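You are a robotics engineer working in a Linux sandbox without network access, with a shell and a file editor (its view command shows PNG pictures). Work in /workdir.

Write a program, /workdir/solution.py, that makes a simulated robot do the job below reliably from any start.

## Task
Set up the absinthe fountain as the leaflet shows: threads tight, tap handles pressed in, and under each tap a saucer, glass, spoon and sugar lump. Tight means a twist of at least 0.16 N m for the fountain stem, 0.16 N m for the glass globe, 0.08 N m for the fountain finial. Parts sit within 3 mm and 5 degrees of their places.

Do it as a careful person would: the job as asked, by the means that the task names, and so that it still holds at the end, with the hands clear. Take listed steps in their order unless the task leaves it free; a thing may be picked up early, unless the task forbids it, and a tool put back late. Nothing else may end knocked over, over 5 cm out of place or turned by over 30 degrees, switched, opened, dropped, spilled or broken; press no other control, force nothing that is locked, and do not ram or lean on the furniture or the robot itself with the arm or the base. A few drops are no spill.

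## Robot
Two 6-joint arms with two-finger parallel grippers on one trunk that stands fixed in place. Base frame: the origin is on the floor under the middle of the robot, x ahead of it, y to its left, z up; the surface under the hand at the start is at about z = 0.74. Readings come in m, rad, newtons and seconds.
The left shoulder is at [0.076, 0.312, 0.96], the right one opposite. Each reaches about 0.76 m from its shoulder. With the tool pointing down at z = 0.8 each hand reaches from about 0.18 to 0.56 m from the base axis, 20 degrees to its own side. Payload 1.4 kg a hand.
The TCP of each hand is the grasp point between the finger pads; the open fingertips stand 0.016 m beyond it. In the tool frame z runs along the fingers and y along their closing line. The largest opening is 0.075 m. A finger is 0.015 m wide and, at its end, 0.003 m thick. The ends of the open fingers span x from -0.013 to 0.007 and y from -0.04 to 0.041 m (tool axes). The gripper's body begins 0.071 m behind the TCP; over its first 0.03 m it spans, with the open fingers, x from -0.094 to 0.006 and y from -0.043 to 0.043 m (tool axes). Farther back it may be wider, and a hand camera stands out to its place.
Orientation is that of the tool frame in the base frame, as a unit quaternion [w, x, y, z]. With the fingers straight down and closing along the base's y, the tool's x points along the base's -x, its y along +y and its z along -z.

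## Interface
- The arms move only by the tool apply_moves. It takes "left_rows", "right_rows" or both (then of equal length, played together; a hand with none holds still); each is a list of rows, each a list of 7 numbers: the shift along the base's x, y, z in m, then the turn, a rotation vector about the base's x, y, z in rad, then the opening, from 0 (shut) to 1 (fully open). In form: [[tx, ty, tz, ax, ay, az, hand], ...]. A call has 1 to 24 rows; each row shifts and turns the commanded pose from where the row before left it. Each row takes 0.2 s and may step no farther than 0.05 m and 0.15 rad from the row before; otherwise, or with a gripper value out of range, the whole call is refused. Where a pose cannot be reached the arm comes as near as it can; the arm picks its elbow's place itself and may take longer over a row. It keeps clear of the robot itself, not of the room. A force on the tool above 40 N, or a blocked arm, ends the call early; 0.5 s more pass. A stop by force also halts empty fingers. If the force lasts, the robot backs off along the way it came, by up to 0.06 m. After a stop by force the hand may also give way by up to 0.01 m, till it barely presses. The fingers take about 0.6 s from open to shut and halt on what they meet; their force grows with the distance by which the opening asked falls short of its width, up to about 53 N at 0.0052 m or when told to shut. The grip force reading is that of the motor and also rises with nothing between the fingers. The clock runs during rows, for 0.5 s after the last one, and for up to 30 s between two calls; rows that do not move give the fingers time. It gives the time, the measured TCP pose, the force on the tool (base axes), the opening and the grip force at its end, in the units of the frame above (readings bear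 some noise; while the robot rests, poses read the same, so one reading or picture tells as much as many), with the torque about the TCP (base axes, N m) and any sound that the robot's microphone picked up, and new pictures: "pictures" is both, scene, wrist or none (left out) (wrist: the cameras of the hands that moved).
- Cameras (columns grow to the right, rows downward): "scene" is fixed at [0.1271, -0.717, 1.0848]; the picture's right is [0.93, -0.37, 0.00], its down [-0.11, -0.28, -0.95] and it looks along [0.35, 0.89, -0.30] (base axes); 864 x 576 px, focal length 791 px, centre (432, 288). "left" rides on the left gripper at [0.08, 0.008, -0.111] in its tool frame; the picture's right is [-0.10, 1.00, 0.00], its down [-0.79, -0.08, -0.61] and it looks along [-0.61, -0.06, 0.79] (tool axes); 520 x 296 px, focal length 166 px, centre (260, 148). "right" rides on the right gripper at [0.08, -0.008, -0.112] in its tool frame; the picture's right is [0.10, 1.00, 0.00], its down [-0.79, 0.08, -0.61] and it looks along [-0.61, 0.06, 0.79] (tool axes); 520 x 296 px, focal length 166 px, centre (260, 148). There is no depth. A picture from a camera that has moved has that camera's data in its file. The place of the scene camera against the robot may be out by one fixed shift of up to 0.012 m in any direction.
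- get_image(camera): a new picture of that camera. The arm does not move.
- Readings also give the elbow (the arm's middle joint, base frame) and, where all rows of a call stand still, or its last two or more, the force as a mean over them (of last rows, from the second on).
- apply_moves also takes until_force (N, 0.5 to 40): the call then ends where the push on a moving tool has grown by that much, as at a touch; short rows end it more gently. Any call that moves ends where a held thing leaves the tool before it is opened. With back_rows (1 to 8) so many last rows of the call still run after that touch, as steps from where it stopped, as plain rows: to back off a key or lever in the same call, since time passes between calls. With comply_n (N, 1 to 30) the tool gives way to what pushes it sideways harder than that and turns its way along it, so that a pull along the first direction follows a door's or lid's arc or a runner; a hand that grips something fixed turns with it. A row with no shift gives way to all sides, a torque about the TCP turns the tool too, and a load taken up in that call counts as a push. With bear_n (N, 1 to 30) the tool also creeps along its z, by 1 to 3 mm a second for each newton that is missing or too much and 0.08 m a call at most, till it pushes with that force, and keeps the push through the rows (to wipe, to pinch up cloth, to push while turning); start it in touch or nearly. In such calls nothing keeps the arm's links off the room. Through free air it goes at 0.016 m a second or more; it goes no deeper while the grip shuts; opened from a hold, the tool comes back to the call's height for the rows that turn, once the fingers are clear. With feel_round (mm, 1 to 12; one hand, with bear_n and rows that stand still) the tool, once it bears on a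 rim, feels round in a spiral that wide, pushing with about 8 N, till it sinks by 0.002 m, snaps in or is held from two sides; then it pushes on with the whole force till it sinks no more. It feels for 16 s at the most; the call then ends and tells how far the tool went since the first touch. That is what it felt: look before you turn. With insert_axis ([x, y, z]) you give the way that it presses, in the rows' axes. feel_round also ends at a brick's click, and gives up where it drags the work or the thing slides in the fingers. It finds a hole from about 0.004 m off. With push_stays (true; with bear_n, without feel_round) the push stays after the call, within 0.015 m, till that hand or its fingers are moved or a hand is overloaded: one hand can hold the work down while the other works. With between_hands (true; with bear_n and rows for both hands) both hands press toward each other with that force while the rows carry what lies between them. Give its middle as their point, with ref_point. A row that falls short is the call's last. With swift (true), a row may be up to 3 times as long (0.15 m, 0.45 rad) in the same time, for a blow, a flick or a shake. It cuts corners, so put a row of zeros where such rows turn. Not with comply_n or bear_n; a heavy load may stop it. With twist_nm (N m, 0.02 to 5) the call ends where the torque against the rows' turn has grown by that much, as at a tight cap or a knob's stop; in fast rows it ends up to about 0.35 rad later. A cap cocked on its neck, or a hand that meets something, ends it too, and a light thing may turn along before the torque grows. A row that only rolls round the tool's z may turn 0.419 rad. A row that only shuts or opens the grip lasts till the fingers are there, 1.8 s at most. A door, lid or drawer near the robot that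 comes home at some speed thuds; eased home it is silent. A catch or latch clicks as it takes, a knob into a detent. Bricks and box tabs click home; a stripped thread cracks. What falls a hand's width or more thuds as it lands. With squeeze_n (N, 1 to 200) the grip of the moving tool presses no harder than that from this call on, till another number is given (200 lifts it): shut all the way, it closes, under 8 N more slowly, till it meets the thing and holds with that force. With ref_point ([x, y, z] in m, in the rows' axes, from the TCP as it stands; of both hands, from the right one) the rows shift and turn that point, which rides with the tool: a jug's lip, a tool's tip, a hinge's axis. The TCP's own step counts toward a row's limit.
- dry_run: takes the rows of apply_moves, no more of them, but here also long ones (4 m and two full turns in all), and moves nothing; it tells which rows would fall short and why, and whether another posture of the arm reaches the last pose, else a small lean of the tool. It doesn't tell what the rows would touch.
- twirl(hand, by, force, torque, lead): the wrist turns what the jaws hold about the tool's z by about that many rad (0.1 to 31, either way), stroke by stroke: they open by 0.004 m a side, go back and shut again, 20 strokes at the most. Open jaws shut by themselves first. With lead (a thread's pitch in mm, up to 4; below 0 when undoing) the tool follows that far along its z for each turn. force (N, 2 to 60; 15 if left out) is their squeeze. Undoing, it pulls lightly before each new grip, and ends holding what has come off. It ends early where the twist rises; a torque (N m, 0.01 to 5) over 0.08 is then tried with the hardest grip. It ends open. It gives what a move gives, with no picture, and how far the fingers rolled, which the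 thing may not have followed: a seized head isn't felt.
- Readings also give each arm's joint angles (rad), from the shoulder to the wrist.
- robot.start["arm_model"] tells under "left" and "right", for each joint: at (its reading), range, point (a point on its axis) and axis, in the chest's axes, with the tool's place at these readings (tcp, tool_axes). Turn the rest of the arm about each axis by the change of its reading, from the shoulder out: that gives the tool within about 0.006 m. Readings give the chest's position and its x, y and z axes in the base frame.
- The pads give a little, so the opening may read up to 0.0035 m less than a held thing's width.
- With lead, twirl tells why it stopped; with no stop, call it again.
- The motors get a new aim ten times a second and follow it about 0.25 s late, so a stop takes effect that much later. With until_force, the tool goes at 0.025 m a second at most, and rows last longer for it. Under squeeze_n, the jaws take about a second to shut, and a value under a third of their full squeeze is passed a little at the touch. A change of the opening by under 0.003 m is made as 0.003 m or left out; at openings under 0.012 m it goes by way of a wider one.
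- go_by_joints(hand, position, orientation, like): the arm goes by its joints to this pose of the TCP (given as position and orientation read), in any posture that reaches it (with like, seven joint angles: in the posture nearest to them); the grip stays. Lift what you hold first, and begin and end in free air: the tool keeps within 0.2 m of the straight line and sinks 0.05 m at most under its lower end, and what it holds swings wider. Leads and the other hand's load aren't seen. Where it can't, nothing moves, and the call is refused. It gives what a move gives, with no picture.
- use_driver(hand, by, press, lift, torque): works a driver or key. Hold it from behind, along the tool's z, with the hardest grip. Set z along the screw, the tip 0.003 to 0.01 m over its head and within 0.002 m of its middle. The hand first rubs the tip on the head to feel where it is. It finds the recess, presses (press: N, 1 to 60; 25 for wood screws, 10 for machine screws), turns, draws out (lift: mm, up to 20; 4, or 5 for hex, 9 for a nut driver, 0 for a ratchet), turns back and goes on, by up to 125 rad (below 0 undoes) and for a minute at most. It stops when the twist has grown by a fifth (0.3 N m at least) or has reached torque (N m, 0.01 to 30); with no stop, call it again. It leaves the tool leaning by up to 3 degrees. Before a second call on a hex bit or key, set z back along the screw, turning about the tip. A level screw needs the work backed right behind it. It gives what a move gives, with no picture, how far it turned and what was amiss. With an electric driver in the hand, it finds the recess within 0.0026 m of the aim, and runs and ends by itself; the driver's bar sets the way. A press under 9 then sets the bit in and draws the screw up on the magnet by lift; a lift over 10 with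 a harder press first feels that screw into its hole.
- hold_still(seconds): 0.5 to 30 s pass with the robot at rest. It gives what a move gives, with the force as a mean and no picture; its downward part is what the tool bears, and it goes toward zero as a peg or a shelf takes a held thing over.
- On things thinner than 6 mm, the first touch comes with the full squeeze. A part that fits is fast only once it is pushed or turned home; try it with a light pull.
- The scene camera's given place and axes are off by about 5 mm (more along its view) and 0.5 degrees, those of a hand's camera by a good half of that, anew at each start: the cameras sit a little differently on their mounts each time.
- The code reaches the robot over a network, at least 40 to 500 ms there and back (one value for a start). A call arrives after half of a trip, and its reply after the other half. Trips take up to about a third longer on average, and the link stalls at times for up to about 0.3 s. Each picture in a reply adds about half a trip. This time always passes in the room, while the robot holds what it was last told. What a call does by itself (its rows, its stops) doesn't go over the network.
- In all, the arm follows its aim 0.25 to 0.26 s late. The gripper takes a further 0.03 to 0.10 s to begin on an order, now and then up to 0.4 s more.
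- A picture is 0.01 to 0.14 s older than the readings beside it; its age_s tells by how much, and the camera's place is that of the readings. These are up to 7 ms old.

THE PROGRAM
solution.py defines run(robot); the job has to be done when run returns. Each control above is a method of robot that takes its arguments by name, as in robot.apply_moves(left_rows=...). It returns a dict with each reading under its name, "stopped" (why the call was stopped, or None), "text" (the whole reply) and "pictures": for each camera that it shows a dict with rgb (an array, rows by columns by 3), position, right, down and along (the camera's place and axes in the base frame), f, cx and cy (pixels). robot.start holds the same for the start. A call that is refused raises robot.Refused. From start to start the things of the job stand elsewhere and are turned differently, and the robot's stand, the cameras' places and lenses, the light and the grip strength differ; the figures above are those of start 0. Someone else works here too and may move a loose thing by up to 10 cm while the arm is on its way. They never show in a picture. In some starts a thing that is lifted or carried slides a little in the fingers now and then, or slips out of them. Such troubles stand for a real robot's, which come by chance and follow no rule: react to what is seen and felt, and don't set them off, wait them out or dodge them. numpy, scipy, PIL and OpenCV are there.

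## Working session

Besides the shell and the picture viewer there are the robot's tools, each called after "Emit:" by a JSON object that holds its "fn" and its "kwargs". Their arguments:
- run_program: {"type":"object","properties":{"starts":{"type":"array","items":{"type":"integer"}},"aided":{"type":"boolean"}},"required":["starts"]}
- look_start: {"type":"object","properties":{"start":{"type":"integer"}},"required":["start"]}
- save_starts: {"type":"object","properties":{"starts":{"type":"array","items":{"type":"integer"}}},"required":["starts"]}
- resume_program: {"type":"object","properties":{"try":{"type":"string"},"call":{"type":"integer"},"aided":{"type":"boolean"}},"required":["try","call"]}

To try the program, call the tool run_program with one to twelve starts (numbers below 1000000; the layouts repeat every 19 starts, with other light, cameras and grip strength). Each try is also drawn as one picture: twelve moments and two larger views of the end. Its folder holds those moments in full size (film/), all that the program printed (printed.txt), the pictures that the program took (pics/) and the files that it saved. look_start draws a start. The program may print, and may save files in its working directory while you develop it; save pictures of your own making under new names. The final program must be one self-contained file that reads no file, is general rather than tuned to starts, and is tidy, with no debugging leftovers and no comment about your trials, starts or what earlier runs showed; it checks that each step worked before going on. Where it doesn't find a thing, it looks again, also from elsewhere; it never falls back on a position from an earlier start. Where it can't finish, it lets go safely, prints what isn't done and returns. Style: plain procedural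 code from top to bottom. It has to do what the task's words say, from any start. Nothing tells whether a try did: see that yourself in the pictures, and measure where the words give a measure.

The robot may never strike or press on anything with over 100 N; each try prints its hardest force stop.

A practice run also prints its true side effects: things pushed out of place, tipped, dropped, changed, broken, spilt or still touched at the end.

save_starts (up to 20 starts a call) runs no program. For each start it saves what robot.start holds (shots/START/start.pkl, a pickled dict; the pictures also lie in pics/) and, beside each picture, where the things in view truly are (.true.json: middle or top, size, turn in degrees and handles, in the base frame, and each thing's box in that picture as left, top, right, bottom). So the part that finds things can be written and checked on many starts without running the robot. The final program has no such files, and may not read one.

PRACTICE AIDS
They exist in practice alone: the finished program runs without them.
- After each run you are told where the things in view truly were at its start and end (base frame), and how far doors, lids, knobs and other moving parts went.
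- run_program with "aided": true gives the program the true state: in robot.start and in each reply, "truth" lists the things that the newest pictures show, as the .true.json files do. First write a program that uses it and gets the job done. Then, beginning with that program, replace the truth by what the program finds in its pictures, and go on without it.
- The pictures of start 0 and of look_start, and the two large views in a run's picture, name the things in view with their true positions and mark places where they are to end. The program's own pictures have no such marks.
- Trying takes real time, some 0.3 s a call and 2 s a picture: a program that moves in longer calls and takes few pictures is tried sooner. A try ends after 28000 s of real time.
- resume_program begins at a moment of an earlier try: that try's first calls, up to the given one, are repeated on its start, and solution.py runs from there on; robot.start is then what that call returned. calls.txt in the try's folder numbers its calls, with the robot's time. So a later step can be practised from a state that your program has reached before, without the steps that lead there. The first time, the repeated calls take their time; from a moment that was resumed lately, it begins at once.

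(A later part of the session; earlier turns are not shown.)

```bash
cd /workdir/src; cat sight.py plan.py survey.py seats.py
```

```text
THIRDS = np.full(3, 1 / 3, np.float32)


def ramp(x, low, high):
    return np.clip((x - low) / (high - low), 0, 1)


def lookup(image, pixels):
    pixels = np.float32(pixels)
    return cv2.remap(image, pixels[..., 0], pixels[..., 1], cv2.INTER_LINEAR, borderMode=cv2.BORDER_REPLICATE)


def tints(view, rgb):
    """Warmth and yellow-green of colours, whatever their brightness and the camera's cast."""
    red, green, blue = (rgb[..., k] * view.balance[k] for k in range(3))
    total = red + green + blue + 30
    return (red - blue) / total, (green - (red + blue) / 2) / total, total / 3 - 10


def likeness(view, rgb, material):
    """How well colours suit a material, from 0 to 1."""
    warm, green, light = tints(view, rgb)
    if material == GOLD:
        return np.maximum(ramp(warm, 0.08, 0.2) * ramp(green, -0.002, 0.025), ramp(light, 190, 220) * ramp(green, 0.008, 0.025))
    if material == WOOD:
        return ramp(warm, 0.07, 0.14) * ramp(green, 0.025, 0.005) * ramp(green, -0.1, -0.06)
    if material == RED:
        return ramp(green, -0.06, -0.12) * ramp(warm, 0.08, 0.18)
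    if material == BLUE:
        return ramp(warm, -0.08, -0.18)
    if material == BLACK:
        return ramp(light, 0.8 * view.level, 0.5 * view.level)
    return ramp(light, 1.2 * view.level, 1.8 * view.level) * ramp(np.abs(warm), 0.14, 0.08)


def prepare(view):
    """Measures a picture's colour cast, the brightness of its greys and its grain."""
    rgb = np.float32(view.rgb[::3, ::3]).reshape(-1, 3)
    light = rgb.mean(1)
    grey = rgb[(np.ptp(rgb, axis=1) < 0.35 * light) & (light > 25) & (light < 235)]
    ratio = np.median(grey / grey.mean(1, keepdims=True), 0) if len(grey) > 100 else np.ones(3)
    view.mask, view.balance = hand_mask(view), np.float32(1 / ratio)
    view.level = float(np.clip(np.percentile(light, 45), 45, 110))
    view.grain = float(np.median(np.abs(np.diff(np.float32(view.rgb[::4, :, 1]), 2, axis=1)))) / 1.65 + 0.5


def place_in(view, thing):
    return thing.pose if thing.hand is None else view.tools[thing.hand] @ thing.in_hand


def behind_hand(view, points):
    return lookup(view.mask, project(view, np.atleast_2d(points))[0][None])[0] > 0


def screens_before(view, centre, size, skip=()):
    """The pieces of the hands and the known things that may hide something round a point."""
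    way = view.pose[:3, 3] - centre
    items = [(t.shape, place_in(view, t), 0.0006) for t in S.things.values() if t.name not in skip and t.since <= view.time and not t.lost]
    items += [(form, view.tools[hand] @ place, -0.0008) for hand in HANDS for form, place in hand_parts(view.gaps[hand])]
    screens = [screen for item in items for screen in opaque(*item)]
    frames, boxes = np.array([frame for _, frame, _ in screens]), np.array([piece.box for piece, _, _ in screens])
    share = np.linspace(0, 0.95, 20)[:, None]
    line = carry(inv(frames), centre + share * way)
    away = norm(np.maximum(np.maximum(boxes[:, :1] - line, line - boxes[:, 1:]), 0), axis=-1)
    return [screen for screen, near in zip(screens, (away < (1 - share.T) * size + norm(way) / 40).any(1)) if near]


def behind_arm(view, points):
    balls, rays = view.arm[:, :3] - view.pose[:3, 3], points - view.pose[:3, 3]
    along, length = balls @ rays.T, rays ** 2 @ np.ones(3)
    nearest = np.clip(along / length, 0, 1)
    return (nearest * (nearest * length - 2 * along) < (view.arm[:, 3] ** 2 - balls ** 2 @ np.ones(3))[:, None]).any(0)


def in_picture(view, pixels, depth, border=3):
    return (depth > 0.02) & (np.abs(pixels[..., 0] - view.centre[0]) < view.centre[0] - border) & (
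        np.abs(pixels[..., 1] - view.centre[1]) < view.centre[1] - border)


def edges_in(view, form, place, screens=(), most=200):
    """The edges of a shape that a picture should show."""
    points, normals, materials, outline = contour(form, place, view.pose[:3, 3])
    pixels, depth = project(view, points)
    kept = np.nonzero(in_picture(view, pixels, depth))[0]
    spacing = 1.6
    kept = kept[thinned(pixels[kept], spacing)]
    if len(kept) > 1.5 * most:
        kept = kept[thinned(pixels[kept], spacing * len(kept) / most / 1.2)]
    kept = kept[~blocked(opaque(form, place) + list(screens), points[kept], view.pose[:3, 3]) & ~behind_arm(view, points[kept])]
    across = unit((normals[kept] @ view.pose[:3, :3])[:, :2])
    return Bag(points=points[kept], normals=normals[kept], pixels=pixels[kept], depth=depth[kept], across=across,
               materials=materials[kept], outline=outline[kept])


def edge_profiles(view, edges, reach):
    """How strongly the picture shows each edge at offsets across it, in half pixels from -reach to reach."""
    offsets = np.arange(-2 * reach - 3, 2 * reach + 4) / 2
    line = edges.pixels[:, None] + offsets[:, None] * edges.across[:, None]
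    along = edges.across[:, None, ::-1] * (0.9, -0.9)
    image = view.rgb
    left, middle, right = (np.float32(lookup(image, line + k * along)) for k in (-1, 0, 1))
    colours = (left + middle + right) / 3
    step = colours[:, 4:-2] - colours[:, 2:-4]
    change = np.sqrt(np.maximum(3 * step ** 2 @ THIRDS - 2 * (step @ THIRDS) ** 2, 0))
    sideways = np.sqrt((right - left)[:, 3:-3] ** 2 @ THIRDS) / 1.8
    floor = view.grain + 0.045 * (colours[:, 3:-3] @ THIRDS + 20)
    strength = change ** 2 / (change ** 2 + floor ** 2 + 2 * sideways ** 2)
    cue = np.full(strength.shape, 0.3)
    for material in (GOLD, WOOD, RED, BLUE, WHITE):
        rows = (edges.materials == material) & edges.outline
        if rows.any():
            like = likeness(view, colours[rows], material)
            cue[rows] = np.clip(like[:, :-6] - like[:, 6:], -0.4, 1)
    return strength * (0.45 + 0.55 * cue), change


def peaks_of(strength, change):
    """Keeps the strengths only where the change is at its steepest, and tells the offsets of those places."""
    before, here, after = change[:, :-2], change[:, 1:-1], change[:, 2:]
    shift = np.clip((after - before) / np.maximum(2 * (2 * here - before - after), 1e-6), -0.5, 0.5)
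    offsets = (np.arange(here.shape[1]) - (here.shape[1] - 1) / 2 + shift) / 2
    return strength[:, 1:-1] * ((here >= before) & (here > after)) * np.sqrt(np.sqrt(here / (here.max(1, keepdims=True) + 1e-6))), offsets


def edge_slopes(view, edges, place):
    """Pixels that each edge moves across itself for a turn about, and a shift along, the shape's own axes."""
    R = view.pose[:3, :3]
    pull = np.c_[edges.across, -((edges.pixels - view.centre) / view.f * edges.across).sum(1)] @ R.T * (view.f / edges.depth)[:, None]
    return np.c_[np.cross(edges.points - place[:3, 3], pull) @ place[:3, :3], pull @ place[:3, :3]]


def guess(form, place, spread, skip=(), hand=None):
    """A shape's supposed place, in the base frame or a hand's tool frame; spread is its covariance in the shape's own axes."""
    return Bag(form=form, start=place, place=place, prior=np.linalg.inv(spread), skip=skip, hand=hand)


def edge_misses(view, form, place, screens, width):
    """How far each edge lies from the likeliest edge of the picture near it, with its weight, and how well the picture bears it out."""
    edges = edges_in(view, form, place, screens)
    if len(edges.points) < 8:
        return None
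    scale = view.f / np.median(edges.depth)
    sigma = np.hypot(width * scale, 0.7)
    strength, offsets = peaks_of(*edge_profiles(view, edges, int(min(2.2 * sigma + 2, 24))))
    weights = strength * np.exp(-0.5 * (offsets / sigma) ** 2)
    best = np.arange(len(weights)), weights.argmax(1)
    weight = weights[best] ** 2 / (weights.sum(1) + 0.05) / (0.3 + 0.15 * sigma + 0.0002 * scale) ** 2 / max(3, len(weights) / 25)
    support = (strength * np.exp(-0.5 * (offsets / np.hypot(0.8, 0.0005 * scale)) ** 2)).max(1).mean()
    return Bag(slopes=np.c_[edge_slopes(view, edges, place), edges.across], miss=offsets[best], weight=weight, support=support, scale=scale)


def fit(guesses, views, ranges=(0.004, 0.002, 0.001, 0.0005, 0.0003)):
    """Fits the places of shapes to the edges in pictures, allowing each picture a small shift of its own."""
    size, holders = 6 * len(guesses), [item.hand for item in guesses]
    for item in guesses:
        item.frames = [np.eye(4) if item.hand is None else view.tools[item.hand] for view in views]
        item.screens = [screens_before(view, carry(frame @ item.start, item.form.centre), item.form.size + 0.01, item.skip)
                        for view, frame in zip(views, item.frames)]
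    for width in ranges:
        H, g = linalg.block_diag(*[item.prior for item in guesses]), []
        for item in guesses:
            moved = inv(item.start) @ item.place
            g = np.r_[g, -item.prior @ np.r_[rotvec(moved[:3, :3]), moved[:3, 3]]]
            item.each, item.counts = np.zeros((2, len(views)))
        for v, view in enumerate(views):
            A, b, shaky = np.zeros((size + 2, size + 2)), np.zeros(size + 2), 0.15
            for k, item in enumerate(guesses):
                seen = edge_misses(view, item.form, item.frames[v] @ item.place, item.screens[v], width)
                if seen:
                    own = np.r_[6 * k:6 * k + 6, size, size + 1]
                    A[np.ix_(own, own)] += seen.slopes.T @ (seen.slopes * seen.weight[:, None])
                    b[own] += seen.slopes.T @ (seen.weight * seen.miss)
                    item.each[v], item.counts[v] = seen.support, len(seen.miss)
                    shaky = shaky if view.hand in holders else np.hypot(0.3, 0.0005 * len(guesses) * seen.scale)
            share = A[:size, size:] @ np.linalg.inv(A[size:, size:] + np.eye(2) / shaky ** 2)
            H, g = H + A[:size, :size] - share @ A[size:, :size], g + b[:size] - share @ b[size:]
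        for item, step in zip(guesses, np.linalg.solve(H, g).reshape(-1, 6)):
            item.place = item.place @ pose(rot(step[:3]), step[3:])
    for k, item in enumerate(guesses):
        weights = np.sqrt(np.minimum(item.counts, 100))
        item.spread, item.support = np.linalg.inv(H)[6 * k:6 * k + 6, 6 * k:6 * k + 6], float(item.each @ weights / (weights.sum() + 1e-9))
        item.times = np.array([view.time for view in views])
    return guesses[0]


def doubt(place, shift, lift, tilt, turn, up=EZ):
    """A covariance in a shape's own axes, from spreads (m, rad) across and about the upright."""
    axis = place[:3, :3].T @ up
    along = np.outer(axis, axis)
    result = np.zeros((6, 6))
    result[:3, :3] = turn ** 2 * along + tilt ** 2 * (np.eye(3) - along)
    result[3:, 3:] = lift ** 2 * along + shift ** 2 * (np.eye(3) - along)
    return result
FINGER_LAYERS = [(14.5, -9, 3), (10.5, -12, 4), (6, -16, 5), (0.5, -21, 6.5), (-6, -27, 8.5), (-14, -35, 11),
                 (-24, -44, 14), (-36, -58, 18), (-50, -90, 24), (-62, -94, 24)]
FINGER_BALLS = np.array([(x, thick / 2, z, thick / 2) for z, back, thick in FINGER_LAYERS
                         for x in np.linspace(6 - thick / 2, back + thick / 2, 5 if z > -45 else 7)]) / 1000
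PALM_BALLS = np.array([(x, y, -82, 17) for x in (-9, -32, -56, -79) for y in (-32, -11, 11, 32)]
                      + [(-44, 0, z, 35) for z in (-110, -135, -160)] + [(-82, 0, -105, 19)]
                      + [(x, 0, -120, 10) for x in (-4, 10, 24, 38, 52, 66)]) / 1000
ARM_BALLS = [(1, [(0, 0, z, 0.045) for z in (0.08, 0.14, 0.2)] + [(0, 0, UPPER, 0.058)]),
             (2, [(x, 0, FORE_Z, 0.043) for x in (0.05, 0.1, 0.15, 0.2)] + [(FORE_X, 0, FORE_Z, 0.047)]),
             (3, [(0.035, 0, 0.02, 0.044), (WRIST, 0, 0.058, 0.047), (WRIST, 0, 0.005, 0.046)])]
ARM_COUNT = sum(len(balls) for _, balls in ARM_BALLS)
HAND_RADII = np.r_[FINGER_BALLS[:, 3], FINGER_BALLS[:, 3], PALM_BALLS[:, 3], 0.023]
RADII = np.r_[[ball[3] for _, balls in ARM_BALLS for ball in balls], HAND_RADII]
JOINT_REACH = np.array([0.55, 0.6, 0.45, 0.28, 0.2, 0.13])


def hand_balls(hand, opening):
    """The middles of balls that fill the gripper and its camera, in the tool frame."""
    finger = FINGER_BALLS[:, :3] + np.multiply.outer(opening, EY / 2)[..., None, :]
    body = np.r_[PALM_BALLS[:, :3], [(0.088, 0.008 * SIDE[hand], -0.121)]]
    return np.concatenate([finger, finger * (1, -1, 1), np.broadcast_to(body, finger.shape[:-2] + body.shape)], -2)


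def arm_balls(hand, q, opening):
    frames = links(hand, q)
    return np.concatenate([carry(frames[k], np.array(b)[:, :3]) for k, b in ARM_BALLS] + [carry(frames[5], hand_balls(hand, opening))], -2)


def other(hand):
    return HANDS[hand == "left"]


def world_pose(thing):
    return thing.pose if thing.hand is None else tool(thing.hand) @ thing.in_hand


def room_for(points, radii, skip=(), cap=0.03):
    """Least distance from each row of balls to the things in the room."""
    flat, sizes = points.reshape(-1, 3), np.broadcast_to(radii, points.shape[:-1]).ravel()
    least = np.full(len(flat), cap)
    low, high = flat.T - sizes - cap, flat.T + sizes + cap
    lowest, highest = low.min(1), high.max(1)
    for name, thing in S.things.items():
        if name in skip or thing.lost:
            continue
        corners = carry(thing.pose, thing.shape.corners)
        a, b = corners.min(0), corners.max(0)
        if (a < highest).all() and (b > lowest).all():
            near = np.nonzero((low[2] < b[2]) & (high[1] > a[1]) & (low[1] < b[1]) & (high[0] > a[0]) & (low[0] < b[0]) & (high[2] > a[2]))[0]
            local = (flat[near] - thing.pose[:3, 3]) @ thing.pose[:3, :3]
            least[near] = np.minimum(least[near], pieces_distance(thing.shape.pieces, local) - sizes[near])
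    return least.reshape(points.shape[:-1]).min(-1)


def room_between(points, radii, others):
    """Least distance from each row of balls to the balls of the other arm."""
    flat = points.reshape(-1, 3)
    least = np.full(len(flat), np.inf)
    near = np.nonzero(((flat > others.min(0) - 0.15) & (flat < others.max(0) + 0.15)).all(1))[0]
    for some in np.array_split(near, len(near) // 8000 + 1):
        square = (flat[some] ** 2).sum(1) + (others ** 2).sum(1)[:, None] - 2 * others @ flat[some].T
        least[some] = (np.sqrt(np.maximum(square, 0)) - RADII[:, None]).min(0)
    return (least.reshape(points.shape[:-1]) - radii).min(-1)


def clearance(hand, q, opening=None, skip=(), load=True, partner=True):
    """Room left round an arm and what it holds, for each row of true joint angles."""
    q, held = np.atleast_2d(q), S.held[hand]
    points = arm_balls(hand, q, max(S.gap[hand], gap(hand)) if opening is None else opening)
    skip = tuple(skip) + ((held.name,) if held else ())
    x, y, z = np.moveaxis(points[:, ARM_COUNT:], -1, 0)
    body = np.minimum(np.hypot(x - 0.06, y - 0.3 * SIDE[hand]) - 0.05, x - np.where(z < 0.87, 0.14, 0.09))
    result = np.minimum(room_for(points, RADII, skip), (body - HAND_RADII).min(1))
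    cargo = carry(fk(hand, q) @ held.in_hand, held.shape.skin) if held and load else None
    if cargo is not None:
        result = np.minimum(result, np.minimum(room_for(cargo, 0.0, skip), cargo[..., 0].min(1) - 0.14))
    if partner:
        others = arm_balls(other(hand), joints(other(hand)), gap(other(hand)))
        result = np.minimum(result, room_between(points, RADII, others))
        if cargo is not None:
            result = np.minimum(result, room_between(cargo[:, ::3], 0.002, others))
    return result


def within_limits(q):
    return np.minimum(q - Q_LOW, Q_HIGH - q).min(-1) - 0.03


def laden_room(hand, q, form, places):
    """The room that is left when a load makes the arm sag: an arm too far off its command counts as blocked."""
    told = told_joints(hand, q, weight_torque(hand, q, form, places))
    return np.minimum(within_limits(told), 12 * (MAX_LAG - norm(fk(hand, told)[..., :3, 3] - fk(hand, q)[..., :3, 3], axis=-1)))


def solve(hand, T):
    """True joint angles for true tool poses, with the room that the limits leave (below 0: out of reach)."""
    q, inside = ik(hand, T)
    stretch = np.where(inside < np.minimum(q - Q_LOW, Q_HIGH - q).min(-1), inside, 1.0)
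    room = np.minimum(within_limits(q - S.offset[hand]), np.minimum(stretch, q[..., 2] - 0.36))
    held = S.held[hand]
    return q, np.minimum(room, laden_room(hand, q, held.shape, T @ held.in_hand)) if held else room


def between(a, b, step=0.012):
    return np.linspace(a, b, int(np.abs(b - a) @ JOINT_REACH / step) + 2)


def route(hand, goal, margin, skip):
    """A path of joint angles from where the arm is to the goal that keeps clear of everything known, or None."""
    start = joints(hand)
    ends = fk(hand, np.array([start, goal]))[:, :3, 3]
    tight = np.minimum(clearance(hand, [start, goal], skip=skip) - 0.002, margin)

    def free(a, b):
        line = between(a, b)
        for q in (line[len(line) // 8::4], line):
            away = norm(fk(hand, q)[:, None, :3, 3] - ends, axis=-1) + 0.05 * np.abs(q[:, None] - [start, goal]).max(-1)
            if (clearance(hand, q, skip=skip) < np.minimum((tight + 0.15 * away).min(1), margin)).any():
                return False
        return True

    if free(start, goal):
        return np.array([goal])
    trees = [[(start, None)], [(goal, None)]]
    for turn in range(200):
        grown, facing = trees[turn % 2], trees[1 - turn % 2]
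        seed = grown[rng.integers(len(grown))][0] if turn % 4 < 2 or turn < 12 else (start + goal) / 2
        T = fk(hand, seed)
        scatter = rng.choice([0.3, 1.0, 2.0])
        shift = rng.normal(size=3) * 0.03 * scatter + rng.uniform(0, 0.1) * EZ - rng.uniform(0, 0.08) * T[:3, 2]
        q, inside = solve(hand, pose(rot(rng.normal(size=3) * 0.15 * scatter) @ T[:3, :3], T[:3, 3] + shift))
        if inside < 0 or clearance(hand, q, skip=skip)[0] < min(tight.min() + 0.003, margin):
            continue
        nearest = min(grown, key=lambda node: np.abs(node[0] - q) @ JOINT_REACH)
        if not free(nearest[0], q):
            continue
        grown.append((q, nearest))
        for link in sorted(facing, key=lambda node: np.abs(node[0] - q) @ JOINT_REACH)[:2]:
            if free(q, link[0]):
                halves = [[], []]
                for half, node in zip(halves, (grown[-1], link) if turn % 2 == 0 else (link, grown[-1])):
                    while node:
                        half.append(node[0])
                        node = node[1]
                path = halves[0][::-1] + halves[1]
                for i in range(len(path) - 2, 0, -1):
                    if free(path[i - 1], path[i + 1]):
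                        del path[i]
                return np.array(path[1:])
    return None


def travel(hand, goal, speed=1.0, margin=0.02, skip=()):
    """Moves by a clear route to true joint angles."""
    find_aim(hand)
    paths = (route(hand, goal, share * margin, skip) for share in (1, 0.65, 0.4))
    path, S.sag[hand] = next((path for path in paths if path is not None), None), np.zeros(6)
    if path is None:
        raise Trouble(f"no clear way for the {hand} arm")
    stopped = follow(hand, path, speed)
    if stopped and norm(tool(hand)[:3, 3] - fk(hand, goal)[:3, 3]) > 0.02:
        raise Trouble(f"the {hand} arm was held up: {stopped}")


def shifted(T, shifts):
    return pose(T[:3, :3], T[:3, 3] + shifts)


def way_out(hand, T, opening, loaded=False, skip=()):
    """The best short straight way by which the tool, or what it holds, gets clear from a tight place.

    It gives the shifts along that way and a cost, or None.
    """
    back = -T[:3, 2]
    ways = [unit(back + k * up()) * length for k in (0, 0.5, 1.5, 50) for length in (0.03, 0.055)]
    ways += [unit(back + k * T[:3, 0]) * 0.04 for k in (-0.7, 0.7)]
    if loaded:
        ways = ways[2:8] + [length * (axis_turn(2, a) @ unit((1, 0, rise))) for a in np.arange(12) * np.pi / 6
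                            for rise, length in ((0.08, 0.06), (0.3, 0.1), (1, 0.06))]
    share = np.array([0.06, 0.15, 0.3, 0.45, 0.6, 0.8, 1])
    shifts = np.array(ways)[:, None] * share[:, None] + loaded * 0.002 * up()
    first = clearance(hand, solve(hand, T)[0], opening, skip, partner=False)[0]
    q, reach = solve(hand, shifted(T, shifts))
    for some in np.split(np.arange(len(ways)), [6] if loaded else []):
        some = some[reach[some].min(1) > 0]
        if len(some):
            room = clearance(hand, q[some].reshape(-1, 6), opening, skip, partner=False).reshape(len(some), -1)
            cost = 60 * (0.02 - np.minimum(room[:, -1], 0.02)) + 100 * (0.008 - np.minimum(room, 0.008)).mean(1) + 3 * norm(shifts[some, -1], axis=1)
            cost[(room.min(1) < min(first - 0.001, 0.002)) | (room[:, -1] < 0.006)] = np.inf
            if cost.min() < (1.0 if loaded and some[0] < 6 else np.inf):
                return Bag(shifts=shifts[some[cost.argmin()]], cost=cost.min())
    return None


def add_thing(name, form, place):
    S.things[name] = Bag(name=name, kind=name.rstrip(" 12"), shape=form, pose=place, hand=None, in_hand=None, grip=None, since=0.0,
                         parent=None, seat=None, lost=False, misses=0, off=np.zeros(3))
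    return S.things[name]


def hand_mask(view):
    """Where the hand hides the room in its own camera's picture."""
    mask = np.zeros(view.rgb.shape[:2], np.uint8)
    pixels, depth = project(view, carry(view.tool, hand_balls(view.hand, view.gap)[:-7]))
    for (u, v), d, r in zip(pixels, depth, HAND_RADII):
        cv2.circle(mask, (int(u), int(v)), int((r + 0.002) / d * view.f * 1.1), 1, -1)
    return mask
TABLE_Z = 0.74
SURVEY = {
    "left": [(0.32, 0.40, 0.93, 10, 100, 10), (0.34, 0.50, 0.95, -50, 90, -40), (0.42, 0.61, 0.95, -30, 50, -30),
             (0.40, 0.68, 0.94, 30, 70, 20), (0.45, 0.58, 0.94, 40, 60, -20), (0.32, 0.58, 1.15, 10, 50, 60),
             (0.38, 0.56, 0.93, -10, 40, -10), (0.30, 0.49, 0.93, -10, 55, -70), (0.45, 0.30, 0.93, 30, 45, -40),
             (0.45, 0.33, 0.93, -60, 90, 50), (0.45, 0.11, 0.93, -60, 45, 20), (0.35, 0.11, 0.93, 0, 65, -10),
             (0.35, 0.19, 1.15, 0, 50, 50), (0.36, 0.15, 0.93, 40, 35, 70), (0.42, 0.10, 0.93, -60, 90, -50)],
    "right": [(0.34, -0.35, 0.95, 90, 85, 60), (0.40, -0.38, 0.93, 60, 40, 20), (0.45, -0.28, 0.93, 70, 95, -50),
              (0.41, -0.01, 1.15, 50, 55, -100), (0.39, 0.11, 0.93, 60, 75, -70), (0.43, 0.15, 1.05, 20, 35, -50),
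              (0.38, 0.10, 0.93, 60, 40, -100), (0.40, -0.02, 0.93, 40, 70, 20), (0.29, 0.01, 0.95, -40, 90, -30),
              (0.37, 0.11, 0.93, 50, 75, 50), (0.36, -0.03, 0.95, 10, 45, 70), (0.40, -0.20, 0.93, 50, 40, 60),
              (0.46, -0.10, 0.93, 0, 62, 0), (0.46, -0.26, 0.93, 0, 62, 0), (0.33, -0.22, 0.93, 0, 85, 0)]}


def rest_joints(hand):
    return solve(hand, pose(aim(rad(35) * SIDE[hand], rad(75)), (0.27, 0.47 * SIDE[hand], 1.03)))[0]


def park(hand):
    if np.abs(joints(hand) - rest_joints(hand)).max() > 0.1:
        travel(hand, rest_joints(hand))


def begin(robot):
    S.robot, S.now, S.things, S.fields, S.adrift = robot, robot.start, {}, {}, set()
    for hand in HANDS:
        S.offset[hand], S.flex[hand], S.mount[hand] = np.zeros(6), USUAL_FLEX.copy(), nominal_mount(hand)
        S.held[hand], S.sag[hand], S.gap[hand], S.aim[hand] = None, np.zeros(6), gap(hand), fk(hand, read_joints(hand))
    add_thing("table", shape(block((150, -1500, 0), (1500, 1500, 1000 * TABLE_Z), GREY)), np.eye(4))
    add_thing("unknown", shape(block((200, -1500, 700), (1500, 1500, 885), GREY), block((560, -1500, 700), (1500, 1500, 1020), GREY)), np.eye(4))


def survey():
    """Looks over the table from many sides and calibrates both arms from those pictures."""
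    views = []
    park("right")
    for hand in HANDS:
        for k, (x, y, z, *angles) in enumerate(SURVEY[hand]):
            S.gap[hand] = MAX_GAP * (k % 2)
            travel(hand, solve(hand, pose(aim(*rad(angles)), (x, y, z)))[0], 1.05, 0.012)
            send(hand, [aimed(hand)] * 2)
            views.append(snap(hand))
            describe(views[-1])
        park(hand)
    calibrate(views, match_views(views))
    return views
def fitting(mouth, stop=0, slack=((0, 0),), thread=0.0, push=0.0, feels=True):
    """How a part meets its seat, in mm over it: where it first engages and how far it goes down freely.

    Slack lists tilts (rad) and further heights at which it may be let go, thread is the twist (N m) that it needs,
    push is the force (N) that presses it home, and a part that feels has to find a hole or a pin.
    """
    return Bag(mouth=mouth / 1000, stop=stop / 1000, slack=[(tilt, lift / 1000) for tilt, lift in slack], thread=thread, push=push,
               feels=feels)


FITTINGS = {
    "stem": fitting(13, 5, thread=0.16),
    "bar": fitting(30),
    "washer": fitting(11.6, slack=((0, 1), (0, 3), (0, 5))),
    "globe": fitting(8.6, 4, thread=0.16),
    "handle": fitting(13.7, 4, push=30),
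    "guard": fitting(121.4, slack=((0, 7), (0, 10), (0, 13))),
    "finial": fitting(8.6, 3, thread=0.08),
    "crowned lid": fitting(7.6),
    "saucer": fitting(3, slack=((0, 0), (0, 2)), feels=False),
    "glass": fitting(14, feels=False),
    "spoon": fitting(0, feels=False),
    "sugar": fitting(0, slack=((0, 0), (0.2, 1), (-0.2, 1)), feels=False),
}


def family(thing):
    """A thing and all that it is mounted on."""
    return [thing] + family(thing.parent) if thing else []


def seat_site(thing, parent, seat):
    how = FITTINGS[thing.kind]
    skip = tuple(t.name for t in family(parent) + [t for t in S.things.values() if t.parent is parent and t.kind in ("washer", "guard")])
    return site(thing.shape, shifted(parent.pose @ seat, how.stop * up()), how.mouth - how.stop + 0.012, skip, 1.0 * (how.thread > 0),
                how.slack, how.push)
```

```bash
cd /workdir/src; cat grip.py look.py
```

```text
def across(low, high, width, cost=0.0):
    """A hold across a round part's axis, between two heights."""
    return (0, 0, low), (0, 0, high), EY, width, cost


HOLDS = {
    "stem": [across(34, 46, 18.2, 0.3), across(80, 100, 30.4), across(105, 150, 22, 0.5), across(155, 183, 17), across(204, 206, 28.8)],
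    "bar": [((0, 0, 10), (0, 0, 12), (np.sin(a), np.cos(a), 0), 35.6, 0.0) for a in rad([-35, -20, 0, 20, 35])]
           + [((28, 0, 9.2), (45, 0, 9.2), (0, np.cos(a), np.sin(a)), 9.8, 1.5) for a in rad([-30, 0, 30])],
    "washer": [across(1.5, 1.5, 31.8)],
    "globe": [across(1, 4, 50), across(133, 138, 65.6)],
    "handle": [((0, y, 20), (0, y, 28), EX, 21.6, 0.0) for y in (-2, 2)] + [((0, 0, 26), (0, 0, 29), EY, 5.4, 0.0), across(3, 7, 9, 2.0)],
    "guard": [across(106, 110, 13.4), across(106, 110, 13.4), across(60, 90, 5.8, 0.3)],
    "lid": [across(33, 34, 4.4)],
    "crowned lid": [across(44, 47, 21.6)],
    "finial": [across(16, 19, 21.6)],
    "saucer": [((0, 46, 14.5), (0, 48, 15.9), (0, -0.575, 0.818), 3.0, 0.0)],
    "glass": [across(48, 56, 41.2), across(16, 21, 12, 0.8), across(90, 105, 62, 2.0), across(116, 121, 66.5, 3.0)],
    "spoon": [((-62, 0, 1), (-50, 0, 1), EY, 10.2, 0.0), ((-22, 0, 1), (-14, 0, 1), EY, 42, 0.5)],
    "sugar": [((0, 0, 9), (0, 0, 12), EY, 15.6, 0.0)],
}
SPARES = {"saucer": (3.3, 4), "guard": (4, 6), "lid": (4, 6), "sugar": (4, 6)}
PAD = np.array([(x, 0, z) for z in (16, 13, 10, 7, 4, 0, -4, -9, -15, -22, -29) for x in np.linspace(6, -9 - 0.7 * (16 - z), 7)]) / 1000
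CORNER_BALLS = [0, 4, 47, 53, 54, 58, 101, 107, -1]


def grips_of(thing, count=3600):
    """Many ways to hold a kind of thing: tool poses in its frame, with widths, openings and costs."""
    kind = thing.kind
    if kind not in S.grips:
        choice = rng.integers(len(HOLDS[kind]), size=count)
        low, high, closing, width, cost = (np.array(column, float)[choice] for column in zip(*HOLDS[kind]))
        contact, closing = (low + rng.uniform(size=(count, 1)) * (high - low)) / 1000, unit(closing) * rng.choice([-1, 1], (count, 1))
        R = tool_frame(np.cross(closing, rng.normal(size=(count, 3))), closing)
        depth = rng.choice([0.0145, 0.013, 0.012, 0.01, 0.008, 0.005, 0.001, -0.003], count)
        aside = np.where(rng.uniform(size=count) < 0.35, rng.uniform(0.0, 0.003, count), 0.25 * depth - 0.005)
        frames = pose(R, contact - R[..., 0] * aside[:, None] - R[..., 2] * depth[:, None])
        width, spare = width / 1000, rng.choice(SPARES.get(kind, (3.5, 5, 7, 7, 11)), count) / 1000

        def room(points):
            return pieces_distance(thing.shape.pieces, carry(frames, points).reshape(-1, 3)).reshape(count, -1)

        bite = room(np.concatenate([PAD + np.outer(side * width / 2, EY)[:, None] for side in (-1, 1)], 1)).min(1)
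        width, opening = width - 2 * bite, np.minimum(width - 2 * bite + 2 * spare, MAX_GAP)
        free = (room(hand_balls("left", opening)) - HAND_RADII).min(1)
        kept = (np.abs(bite) < (0.003 if kind in ("stem", "glass") else 0.0012)) & (free > (0.001 if kind in SPARES else 0.003))
        cost = cost + 4 * ramp(depth, 0.007, 0.016) ** 3 + 0.3 * ramp(depth, 0.002, -0.004) + 0.8 * ramp(free, 0.009, 0.003) + (0.5 + 300 * aside) * (aside > 0)
        S.grips[kind] = Bag(frames=frames[kept], contact=contact[kept], width=width[kept], opening=opening[kept], cost=cost[kept])
    return S.grips[kind]


def grip_number(grips, k):
    return Bag(frame=grips.frames[k], contact=grips.contact[k], width=grips.width[k], opening=grips.opening[k])


def like_places(form, place, count=24):
    """The places at which a thing looks the same as at this one."""
    count = form.folds or count
    return place @ pose(axis_turn(2, np.arange(count) * 2 * np.pi / count))


def site(form, place, entry=None, skip=(), turn=0.0, slack=((0, 0),), push=0.0, count=24):
    """Where a thing is or is to go.

    It comes straight down from the height of the entry, may touch the things in skip and has then to be turned clockwise or pushed.
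    Slack lists the tilts and heights at which it may be let go.
    """
    choices = [(shifted(like, lift * up()) @ turn_about(form.centre, tilt * EX), lift, 6 * abs(tilt) + 100 * lift)
               for (tilt, lift), like in product(slack, like_places(form, place, count))]
    places, lifts, costs = map(np.array, zip(*choices))
    checks = [pose(p=np.outer((entry or 0.02) - lifts, up()))]
    checks += [np.broadcast_to(turn_about(place[:3, 3], -turn * up()), places.shape)] * (turn > 0)
    return Bag(origin=place[:3, 3], places=places, costs=costs, checks=checks, entry=entry, skip=skip, turn=turn, push=push)


def strain(form, places, contact, closing):
    """The cost of the turning load that a thing's weight puts on a grip."""
    moment = 9.81 * form.mass * np.cross(form.weight_at - contact, places[..., 2, :3])
    return 5 * np.abs((moment * closing).sum(-1)) + 2 * norm(moment, axis=-1)


def posture_cost(q, reach):
    return 1.5 * ramp(reach, 0.25, 0) ** 2 + 0.15 * (q[..., 4] - np.pi / 2) ** 2 + 0.08 * q[..., 5] ** 2


def over_table(hand, T, openings):
    return (carry(inv(S.table) @ T, hand_balls(hand, openings)[:, CORNER_BALLS])[..., 2] - HAND_RADII[CORNER_BALLS]).min(1)


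def hold_table(hand, thing, where, grips, allowed=None, most=1200):
    """The cost of holding a thing at each of a site's places with each of the grips."""
    allowed = np.arange(len(grips.cost)) if allowed is None else allowed
    costs = np.full((len(where.places), len(grips.cost)), np.inf)
    T = where.places[:, None] @ grips.frames[allowed]
    q, reach = solve(hand, T)
    p, g = np.nonzero(reach > 0)
    T, q, reach, g = T[p, g], q[p, g], reach[p, g], allowed[g]
    for check in where.checks:
        reach = np.minimum(reach, solve(hand, check[p] @ T)[1])
    cost = where.costs[p] + grips.cost[g] / 2 + strain(thing.shape, where.places[p], grips.contact[g], grips.frames[g, :3, 1])
    if where.push:
        torque = where.push * jacobian(hand, q, where.origin)[:, 5]
        reach, cost = np.minimum(reach, within_limits(told_joints(hand, q, torque))), cost + 0.6 * norm(torque[:, 3:], axis=1)
    kept = np.nonzero((over_table(hand, T, grips.opening[g]) > 0) & (reach > 0))[0]
    kept = kept[np.argsort((cost + posture_cost(q, reach))[kept] + rng.exponential(1.0, len(kept)))[:3 * most]]
    for some in np.split(kept, range(most // 2, len(kept), most // 2)):
        if len(some) and np.isfinite(costs).sum() < most / 4:
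            spare = np.minimum(reach[some], laden_room(hand, q[some], thing.shape, where.places[p[some]]))
            room = clearance(hand, q[some], grips.opening[g[some]], (thing.name,), load=False, partner=False)
            if thing.shape.size < 0.06:
                room = np.minimum(room, clearance(hand, q[some], grips.width[g[some]], (thing.name,), load=False, partner=False))
            total = cost[some] + posture_cost(q[some], spare) + 2 * ramp(room, 0.008, 0) ** 3
            costs[p[some], g[some]] = np.where((room > 0) & (spare > 0), total, np.inf)
    return costs


def hold_costs(hand, thing, where, allowed=None, most=1200):
    """For each grip of a thing, the least cost of holding it so at a site, and at which of the site's places."""
    costs = hold_table(hand, thing, where, grips_of(thing), allowed, most)
    return costs.min(0), where.places[costs.argmin(0)]


def passage(hand, thing, place, grip, where):
    """How the empty hand gets to a thing at a place, and how the thing gets away from there; or None."""
    T, kept = place @ grip.frame, (thing.pose, thing.in_hand, S.held[hand])
    thing.pose, S.held[hand] = place, None
    empty = way_out(hand, T, grip.opening)
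    thing.in_hand, S.held[hand] = inv(grip.frame), thing
    loaded = None
    if empty and where.entry is None:
        loaded = way_out(hand, T, grip.width, True, where.skip)
    elif empty:
        rise = where.entry - (place[:3, 3] - where.origin) @ up()
        shifts = np.outer(np.linspace(0, rise, int(rise / 0.008) + 2)[1:], up())
        turned = [turn_about(place[:3, 3], -share * where.turn * up()) @ shifted(T, shifts[0]) for share in (0.3, 0.6, 1)]
        q, reach = solve(hand, np.concatenate([shifted(T, shifts), turned]))
        room = min(clearance(hand, q, grip.width, load=False, partner=False).min(),
                   clearance(hand, q, grip.width, where.skip, partner=False).min())
        loaded = Bag(shifts=shifts, cost=posture_cost(q, reach).max() / 2) if reach.min() > 0 and room > 0.0005 else None
    thing.pose, thing.in_hand, S.held[hand] = kept
    return Bag(place=place, in_hand=inv(grip.frame), empty=empty.shifts, loaded=loaded.shifts, cost=empty.cost + loaded.cost) if loaded else None


def best_move(hand, thing, here, source, there, target, tries=14):
    """The best grip that works at two sites, given the hold costs of both."""
    grips, total, best = grips_of(thing), source[0] + target[0], None
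    for _ in range(tries):
        k = total.argmin()
        if total[k] >= (best.cost - 1.2 if best else np.inf):
            break
        grip = grip_number(grips, k)
        start = passage(hand, thing, source[1][k], grip, here)
        end = start and passage(hand, thing, target[1][k], grip, there)
        if end and (not best or total[k] + start.cost + end.cost < best.cost):
            best = Bag(hand=hand, grip=grip, start=start, end=end, site=there, cost=total[k] + start.cost + end.cost)
        total = total + 0.5 * (norm(source[1][:, :3] @ grips.frames - source[1][k, :3] @ grip.frame, axis=(1, 2)) < 0.25)
        total[k] = np.inf
    return best


def free_spots(thing, count=5000):
    """Places on the table, or in a recess of the plinth, where a thing could be put down."""
    form, plinth = thing.shape, S.things["plinth"]
    rests = np.array([pose(p=-carry(rest, form.links[:, 0])[:, 2].min() * EZ) @ rest for rest in form.rests[:2]])
    x, y = (rng.uniform(-1, 1, (count, 2)) * TABLE_HALF).T
    places = on_table(x, y, rng.uniform(-np.pi, np.pi, count), rests[rng.integers(len(rests), size=count)])
    points = carry(places, form.skin[::len(form.skin) // 50 + 1])
    local = carry(inv(S.table), points)
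    inside = ((np.abs(local[..., :2]) < TABLE_HALF - 0.025).all(-1) | (local[..., 2] > 0.012)).all(1) & (local[..., 0].max(1) < TABLE_HALF[0] - 0.04)
    places = places[inside][room_for(points[inside], 0.0, (thing.name, "room")) > 0.015]
    recesses = [plinth.pose @ at(x, 0, 17) for x in (-117.5, 117.5) if thing.kind in ("globe", "stem", "glass", "guard", "crowned lid")]
    return np.array([r for r in recesses if room_for(carry(r, form.skin), 0.0, (thing.name, "room", "plinth")) > 0.015] + list(places[:1000]))


def spot_site(thing, spot):
    return site(thing.shape, spot, 0.03, ("room", "plinth"), count=24)


def likely_grips(costs, count=60):
    return np.argsort(costs + rng.exponential(0.5, len(costs)))[:min(count, np.isfinite(costs).sum())]


def promise(thing, spots, holds, draws=50):
    """A quick guess at the cost of holding a thing at each of many spots with a grip that also works at another site."""
    grips, result = grips_of(thing), np.full(len(spots), np.inf)
    spins = like_places(thing.shape, np.eye(4))
    for hand, (costs, _) in holds.items():
        if np.isfinite(costs).any():
            g = rng.choice(likely_grips(costs), (len(spots), draws))
            T = spots[:, None] @ spins[rng.integers(len(spins), size=g.shape)] @ grips.frames[g]
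            q, reach = solve(hand, T)
            s, d = np.nonzero(reach > 0.05)
            cost = costs[g[s, d]] + posture_cost(q[s, d], reach[s, d]) + grips.cost[g[s, d]] / 2
            np.minimum.at(result, s, np.where(over_table(hand, T[s, d], grips.opening[g[s, d]]) > 0, cost, np.inf))
    return result


def link(thing, there, holds):
    """The hand that holds a thing best both at a site and at the one of the hold costs, with that cost and its hold costs there."""
    held = {hand: hold_costs(hand, thing, there, likely_grips(costs), 40) for hand, (costs, _) in holds.items()}
    hand = min(held, key=lambda hand: (held[hand][0] + holds[hand][0]).min())
    return Bag(hand=hand, held=held[hand], cost=(held[hand][0] + holds[hand][0]).min())


def plan_move(thing, goal, depth=1):
    """The next move that brings a thing to its goal: straight there, or to a free spot from which it gets on better."""
    engaged = norm(thing.pose[:3, 3] - goal.origin) < 0.015
    here = site(thing.shape, thing.pose, goal.entry if engaged else None, goal.skip if engaged else (), count=36)
    targets = {hand: hold_costs(hand, thing, goal) for hand in HANDS}
    moves = [best_move(hand, thing, here, hold_costs(hand, thing, here, np.nonzero(np.isfinite(target[0]))[0]), goal, target)
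             for hand, target in targets.items()]
    best = min(filter(None, moves), key=lambda move: move.cost, default=None)
    limit = best.cost if best else np.inf
    if limit < 7:
        return best
    sources, spots = {hand: hold_costs(hand, thing, here) for hand in HANDS}, free_spots(thing)
    ahead, stops = promise(thing, spots, targets), []
    guesses = promise(thing, spots, sources) + ahead
    for k in np.argsort(guesses + rng.exponential(0.7, len(spots)))[:min(np.isfinite(guesses).sum(), 60)]:
        there = spot_site(thing, spots[k])
        first = link(thing, there, sources)
        last = link(thing, there, targets) if first.cost < np.inf else first
        stops += [(first.cost + last.cost, there, first, last)] * bool(last.cost < np.inf)
        if len(stops) == 16:
            break
    for cost, there, first, last in sorted(stops, key=lambda stop: stop[0]):
        move = 0.6 * cost + 3 < limit and best_move(first.hand, thing, here, sources[first.hand], there, first.held, 6)
        onward = move and best_move(last.hand, thing, there, last.held, goal, targets[last.hand], 6)
        if onward and 0.6 * (move.cost + onward.cost) + 1.5 < limit:
            best, limit = move, 0.6 * (move.cost + onward.cost) + 1.5
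    if best is None and depth and any(np.isfinite(costs).any() for costs, _ in sources.values()):
        for k in np.argsort(ahead + 2 * (spots[:, 2, 2] < 0.9) + 4 * norm(spots[:, :3, 3] - thing.pose[:3, 3], axis=1) + rng.exponential(0.5, len(spots)))[:4]:
            best = best or plan_move(thing, spot_site(thing, spots[k]), 0)
    return best


def landing(thing, where):
    """How a held thing gets to a site with the grip as it is, or None."""
    grip = thing.grip
    grip.frame = inv(thing.in_hand)
    single = Bag(frames=grip.frame[None], contact=grip.contact[None], width=np.array([grip.width]), opening=np.array([grip.opening]), cost=np.zeros(1))
    costs, best = hold_table(thing.hand, thing, where, single)[:, 0], None
    for k in np.argsort(costs)[:8]:
        way = costs[k] < (best.cost - 0.3 if best else np.inf) and passage(thing.hand, thing, where.places[k], grip, where)
        if way and (not best or way.cost + costs[k] < best.cost):
            best, way.cost = way, way.cost + costs[k]
    return best


def turning_grip(thing):
    """The hand, the grip and the start of the best long clockwise stroke round a standing thing."""
    grips, step, best = grips_of(thing), rad(10), None
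    some = np.nonzero((grips.width > 0.02) & (grips.opening > grips.width + 0.007))[0]
    some = some[np.argsort(grips.cost[some] + rng.exponential(0.5, len(some)))[:90]]
    places = thing.pose @ pose(axis_turn(2, -step * np.arange(36)))
    for hand in HANDS:
        q, reach = solve(hand, places[:, None] @ grips.frames[some])
        good = (reach > 0.08) & (np.abs(q - np.roll(q, 1, 0)).max(-1) < 0.45)
        if good.any():
            openings = np.broadcast_to(grips.opening[some], good.shape)[good]
            good[good] = clearance(hand, q[good], openings, (thing.name,), partner=False) > 0.003
        runs = np.cumprod([np.roll(good, -k, 0) for k in range(18)], 0)
        effort = (runs * [np.roll(posture_cost(q, reach), -k, 0) for k in range(18)]).max(0)
        costs = 60 / (runs.sum(0) + 0.1) + grips.cost[some] + effort
        for start, k in zip(*np.unravel_index(np.argsort(costs, None)[:12], costs.shape)):
            grip, count = grip_number(grips, some[k]), runs[:, start, k].sum()
            way = count > 3 and costs[start, k] < (best.cost if best else np.inf) and way_out(hand, places[start] @ grip.frame, grip.opening)
            if way and (not best or costs[start, k] + way.cost < best.cost):
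                best = Bag(hand=hand, grip=grip, place=places[start], empty=way.shifts, angles=step * np.arange(count), cost=costs[start, k] + way.cost)
    if best is None:
        raise Trouble(f"no hand can turn the {thing.name}")
    return best
LEAST_SUPPORT = {"glass": 0.11, "globe": 0.1, "sugar": 0.18, "saucer": 0.18, "spoon": 0.18}


def look(hand):
    send(hand, [aimed(hand)])
    return snap(hand)


def viewpoint(hand, point, rise, shun=(), skip=(), near=0.12, facing=(), count=6000):
    """Joint angles at which a hand's camera has a clear, near view of a point, or None.

    It looks down by about the angle of rise and across the shunned directions, and keeps off the other arm at the joint angles it faces.
    """
    bearing = np.arctan2(point[1] - 0.3 * SIDE[hand], point[0] - 0.06)
    R = aim(bearing + rng.uniform(-1.5, 1.5, count), rng.uniform(-0.4, 1.9, count), rng.normal(size=count) * 0.6)
    ray = unit(np.c_[rng.uniform(-0.9, 0.9, count), rng.uniform(-0.55, 0, count), np.ones(count)]) * near * 4 ** rng.uniform(size=(count, 1))
    T = pose(R, point - (R @ carry(S.mount[hand], ray)[..., None])[..., 0])
    q, reach = solve(hand, T)
    eyes = carry(T, S.mount[hand][:3, 3])
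    ways = unit(eyes - point)
    cost = np.log(norm(ray, axis=1)) + np.abs(np.arcsin(ways[:, 2]) - rise) + 0.6 * norm(ray[:, :2] / ray[:, 2:] + (0, 0.25), axis=1) + 0.3 * posture_cost(q, reach)
    cost += sum(1.2 * np.maximum(ways @ unit(way), 0) ** 2 for way in shun)
    others = [arm_balls(other(hand), angles, gap(other(hand))) for angles in [joints(other(hand)), *facing]]
    skip = (*skip, *[thing.name for thing in S.held.values() if thing])
    order = np.nonzero(reach > 0.02)[0]
    for some in np.array_split(order[np.argsort(cost[order])], len(order) // 80 + 1):
        line = point + (eyes[some, None] - point) * np.linspace(0.12, 0.9, 16)[:, None]
        some = some[np.minimum(room_for(line, 0.0, skip), room_between(line, 0.0, others[0])) > 0.004] if len(some) else some
        if len(some):
            balls = arm_balls(hand, q[some], gap(hand))
            clear = (clearance(hand, q[some]) > 0.025) & (np.min([room_between(balls, RADII, arm) for arm in others], 0) > 0.04)
            if clear.any():
                return q[some[clear][0]]
    return None


def resting(thing, shift=0.003):
    """The guess that a thing rests where it was last seen."""
    tilt, turn = (0.004, 0.03) if thing.parent or thing.kind == "plinth" else (0.01 if thing.pose[:3, 2] @ up() > 0.99 else 0.03, 0.1)
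    return guess(thing.shape, thing.pose, doubt(thing.pose, shift, 0.0012, tilt, turn, up()), [thing.name])


def holding(thing, start=None):
    """The guess that a thing is still in the hand, though it may have turned about the closing line and slid between the pads."""
    start = thing.in_hand if start is None else start
    A = np.kron(np.eye(2), start[:3, :3].T)
    A[3:, :3] = np.cross(thing.grip.contact, start[:3, :3]).T
    return guess(thing.shape, start, A @ np.diag(np.square([0.03, 0.08, 0.03, 0.003, 0.001, 0.003])) @ A.T, [thing.name], thing.hand)


def borne_out(thing, result):
    """Whether the newest pictures that show enough of a fitted thing agree with it."""
    shown = result.counts >= 15
    newest = shown & (result.times > result.times[shown].max(initial=0) - 2)
    return not shown.any() or min(result.support, 1.4 * result.each[newest].max()) > LEAST_SUPPORT.get(thing.kind, 0.22)


def difference(form, a, b):
    """How far apart (m) and how turned (rad) two places of a shape are, leaving out what its symmetry hides."""
    off = inv(a) @ b
    spin, span = np.arctan2(off[1, 0] - off[0, 1], off[0, 0] + off[1, 1]), 2 * np.pi / max(form.folds, 1)
    tilt = np.arccos(np.clip(off[2, 2], -1, 1))
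    return norm(carry(off, form.centre) - form.centre), np.hypot(tilt, ((spin + span / 2) % span - span / 2) * (form.folds > 0))


def shift_thing(thing, place):
    """Sets a thing's place, and takes along what is mounted on it."""
    for child in [t for t in S.things.values() if t.parent is thing]:
        shift_thing(child, place @ inv(thing.pose) @ child.pose)
    thing.pose = place


def check_place(thing, views, shift=0.003):
    """Fits a resting thing anew."""
    result = fit([resting(thing, shift)], views, (shift + 0.001, shift, 0.002, 0.001, 0.0005, 0.0003))
    note("place", thing, result, views)  # dev
    if not borne_out(thing, result):
        lose(family(thing)[-1], "is not where it was")
    shift_thing(thing, result.place)


def hold_scan(thing, views):
    """Likely ways for a thing to sit in the fingers after it has turned and slid, each with how far-fetched it is."""
    contact, down = carry(thing.in_hand, thing.grip.contact), -unit(up() @ tool(thing.hand)[:3, :3] * (1, 0, 1))
    turns = np.linspace(-1.3, 1.3, 2 * int(np.clip(thing.shape.size / 0.0025, 12, 24)) + 1)
    side = np.linspace(-1, 1, 41) * min(0.04, thing.shape.size)
    slides = np.stack(np.meshgrid(side, 0, side, indexing="ij"), -1)[:, 0]
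    starts = [turn_about(contact, turn * EY) @ thing.in_hand for turn in turns]
    sums = np.array([sum(edge_scores(view, thing.shape, view.tools[thing.hand] @ start, slides @ view.tools[thing.hand][:3, :3].T, 70)
                         for view in views) for start in starts])
    odd = 0.03 * np.abs(turns)[:, None, None] + 0.3 * norm(slides, axis=-1) + 1.5 * norm(slides - np.maximum(slides @ down, 0)[..., None] * down, axis=-1)
    scores = sums[:, 0] / (sums[:, 1] + 3000) - 0.6 * odd
    peaks = np.argwhere(scores == ndimage.maximum_filter(scores, 5))
    return [(shifted(starts[k], slides[i, j]), odd[k, i, j]) for k, i, j in peaks[np.argsort(-scores[tuple(peaks.T)])[:6]]]


def check_hold(thing, views):
    """Finds how a thing sits in the hand."""
    grip, contact = thing.grip, carry(thing.in_hand, thing.grip.contact)
    result = fit([holding(thing)], views, (0.005, 0.003, 0.002, 0.001, 0.0005, 0.0003))
    note("hold", thing, result, views)  # dev
    loosened = abs(gap(thing.hand) - grip.width) > 0.0006
    if loosened or result.support < 0.33:
        tries = [(fit([holding(thing, start)], views, (0.003, 0.002, 0.001, 0.0005, 0.0003)), odd) for start, odd in hold_scan(thing, views)]
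        merit, best = max(((t.support * min(1, t.counts.sum() / 40) - odd, t) for t, odd in tries), key=lambda pair: pair[0])
        if merit > (1.05 if loosened else 1.25) * result.support + 0.01:
            note("hold again", thing, best, views)  # dev
            result = best
    thing.in_hand, grip.contact, grip.width = result.place, carry(inv(result.place), contact), gap(thing.hand)
    grip.opening = min(max(grip.opening, grip.width + 0.007), MAX_GAP)


def glance(point, count, size):
    """New pictures of a point on the table from several sides, with the hands kept clear of whatever may stand round it."""
    views, ways = [], []
    hands = sorted(HANDS, key=lambda hand: (bool(S.held[hand]), abs(point[1] - 0.3 * SIDE[hand])))
    for rise in np.resize([0.8, 1.2, 0.6], count):
        add_thing("unknown", KEEP_OFF, pose(S.table[:3, :3], point + (size - 0.02) * up()))
        goals = ((hand, viewpoint(hand, point, rise, ways, ["unknown"], 0.18)) for hand in hands)
        hand, goal = next(((hand, goal) for hand, goal in goals if goal is not None), (None, None))
        del S.things["unknown"]
        if hand:
            travel(hand, goal, margin=0.04)
            views.append(look(hand))
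            ways.append(views[-1].pose[:3, 3] - point)
    return views


def relocate(thing):
    """Looks for a lost thing round its last place, and then farther and farther off."""
    spot, views = carry(inv(S.table), middle(thing))[:2], []
    for hand in HANDS:
        if not S.held[hand]:
            park(hand)
    for reach in (0.12, 0.25, 1.3)[min(thing.misses // 2, 2):]:
        low, high = np.clip([spot - reach, spot + reach], -TABLE_HALF - 0.02, TABLE_HALF + 0.02)
        xs, ys = (np.linspace(a, b, 2 * int(np.ceil((b - a) / 0.26)) + 1)[1::2] for a, b in zip(low, high))
        for y, x in product(ys, xs):
            views += glance(carry(S.table, np.array([x, y, 0.02])), 4 if reach < 0.2 else 2, min(2 * thing.shape.size, 0.15))
        for thorough in (False, True):
            result = search(thing.kind, views, low, high, [thing.name], thorough)
            S.fields.clear()
            if result:  # dev
                note("found %.2f" % result.score, thing, result, best_views(views, carry(result.start, thing.shape.centre), 8))  # dev
            if result and result.score > 1.3 * LEAST_SUPPORT.get(thing.kind, 0.22):
                shift_thing(thing, min(like_places(thing.shape, result.place), key=lambda place: norm(place - thing.pose)))
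                thing.lost, thing.misses = False, thing.misses + 1
                return
    raise Trouble(f"the {thing.name} cannot be found")
```

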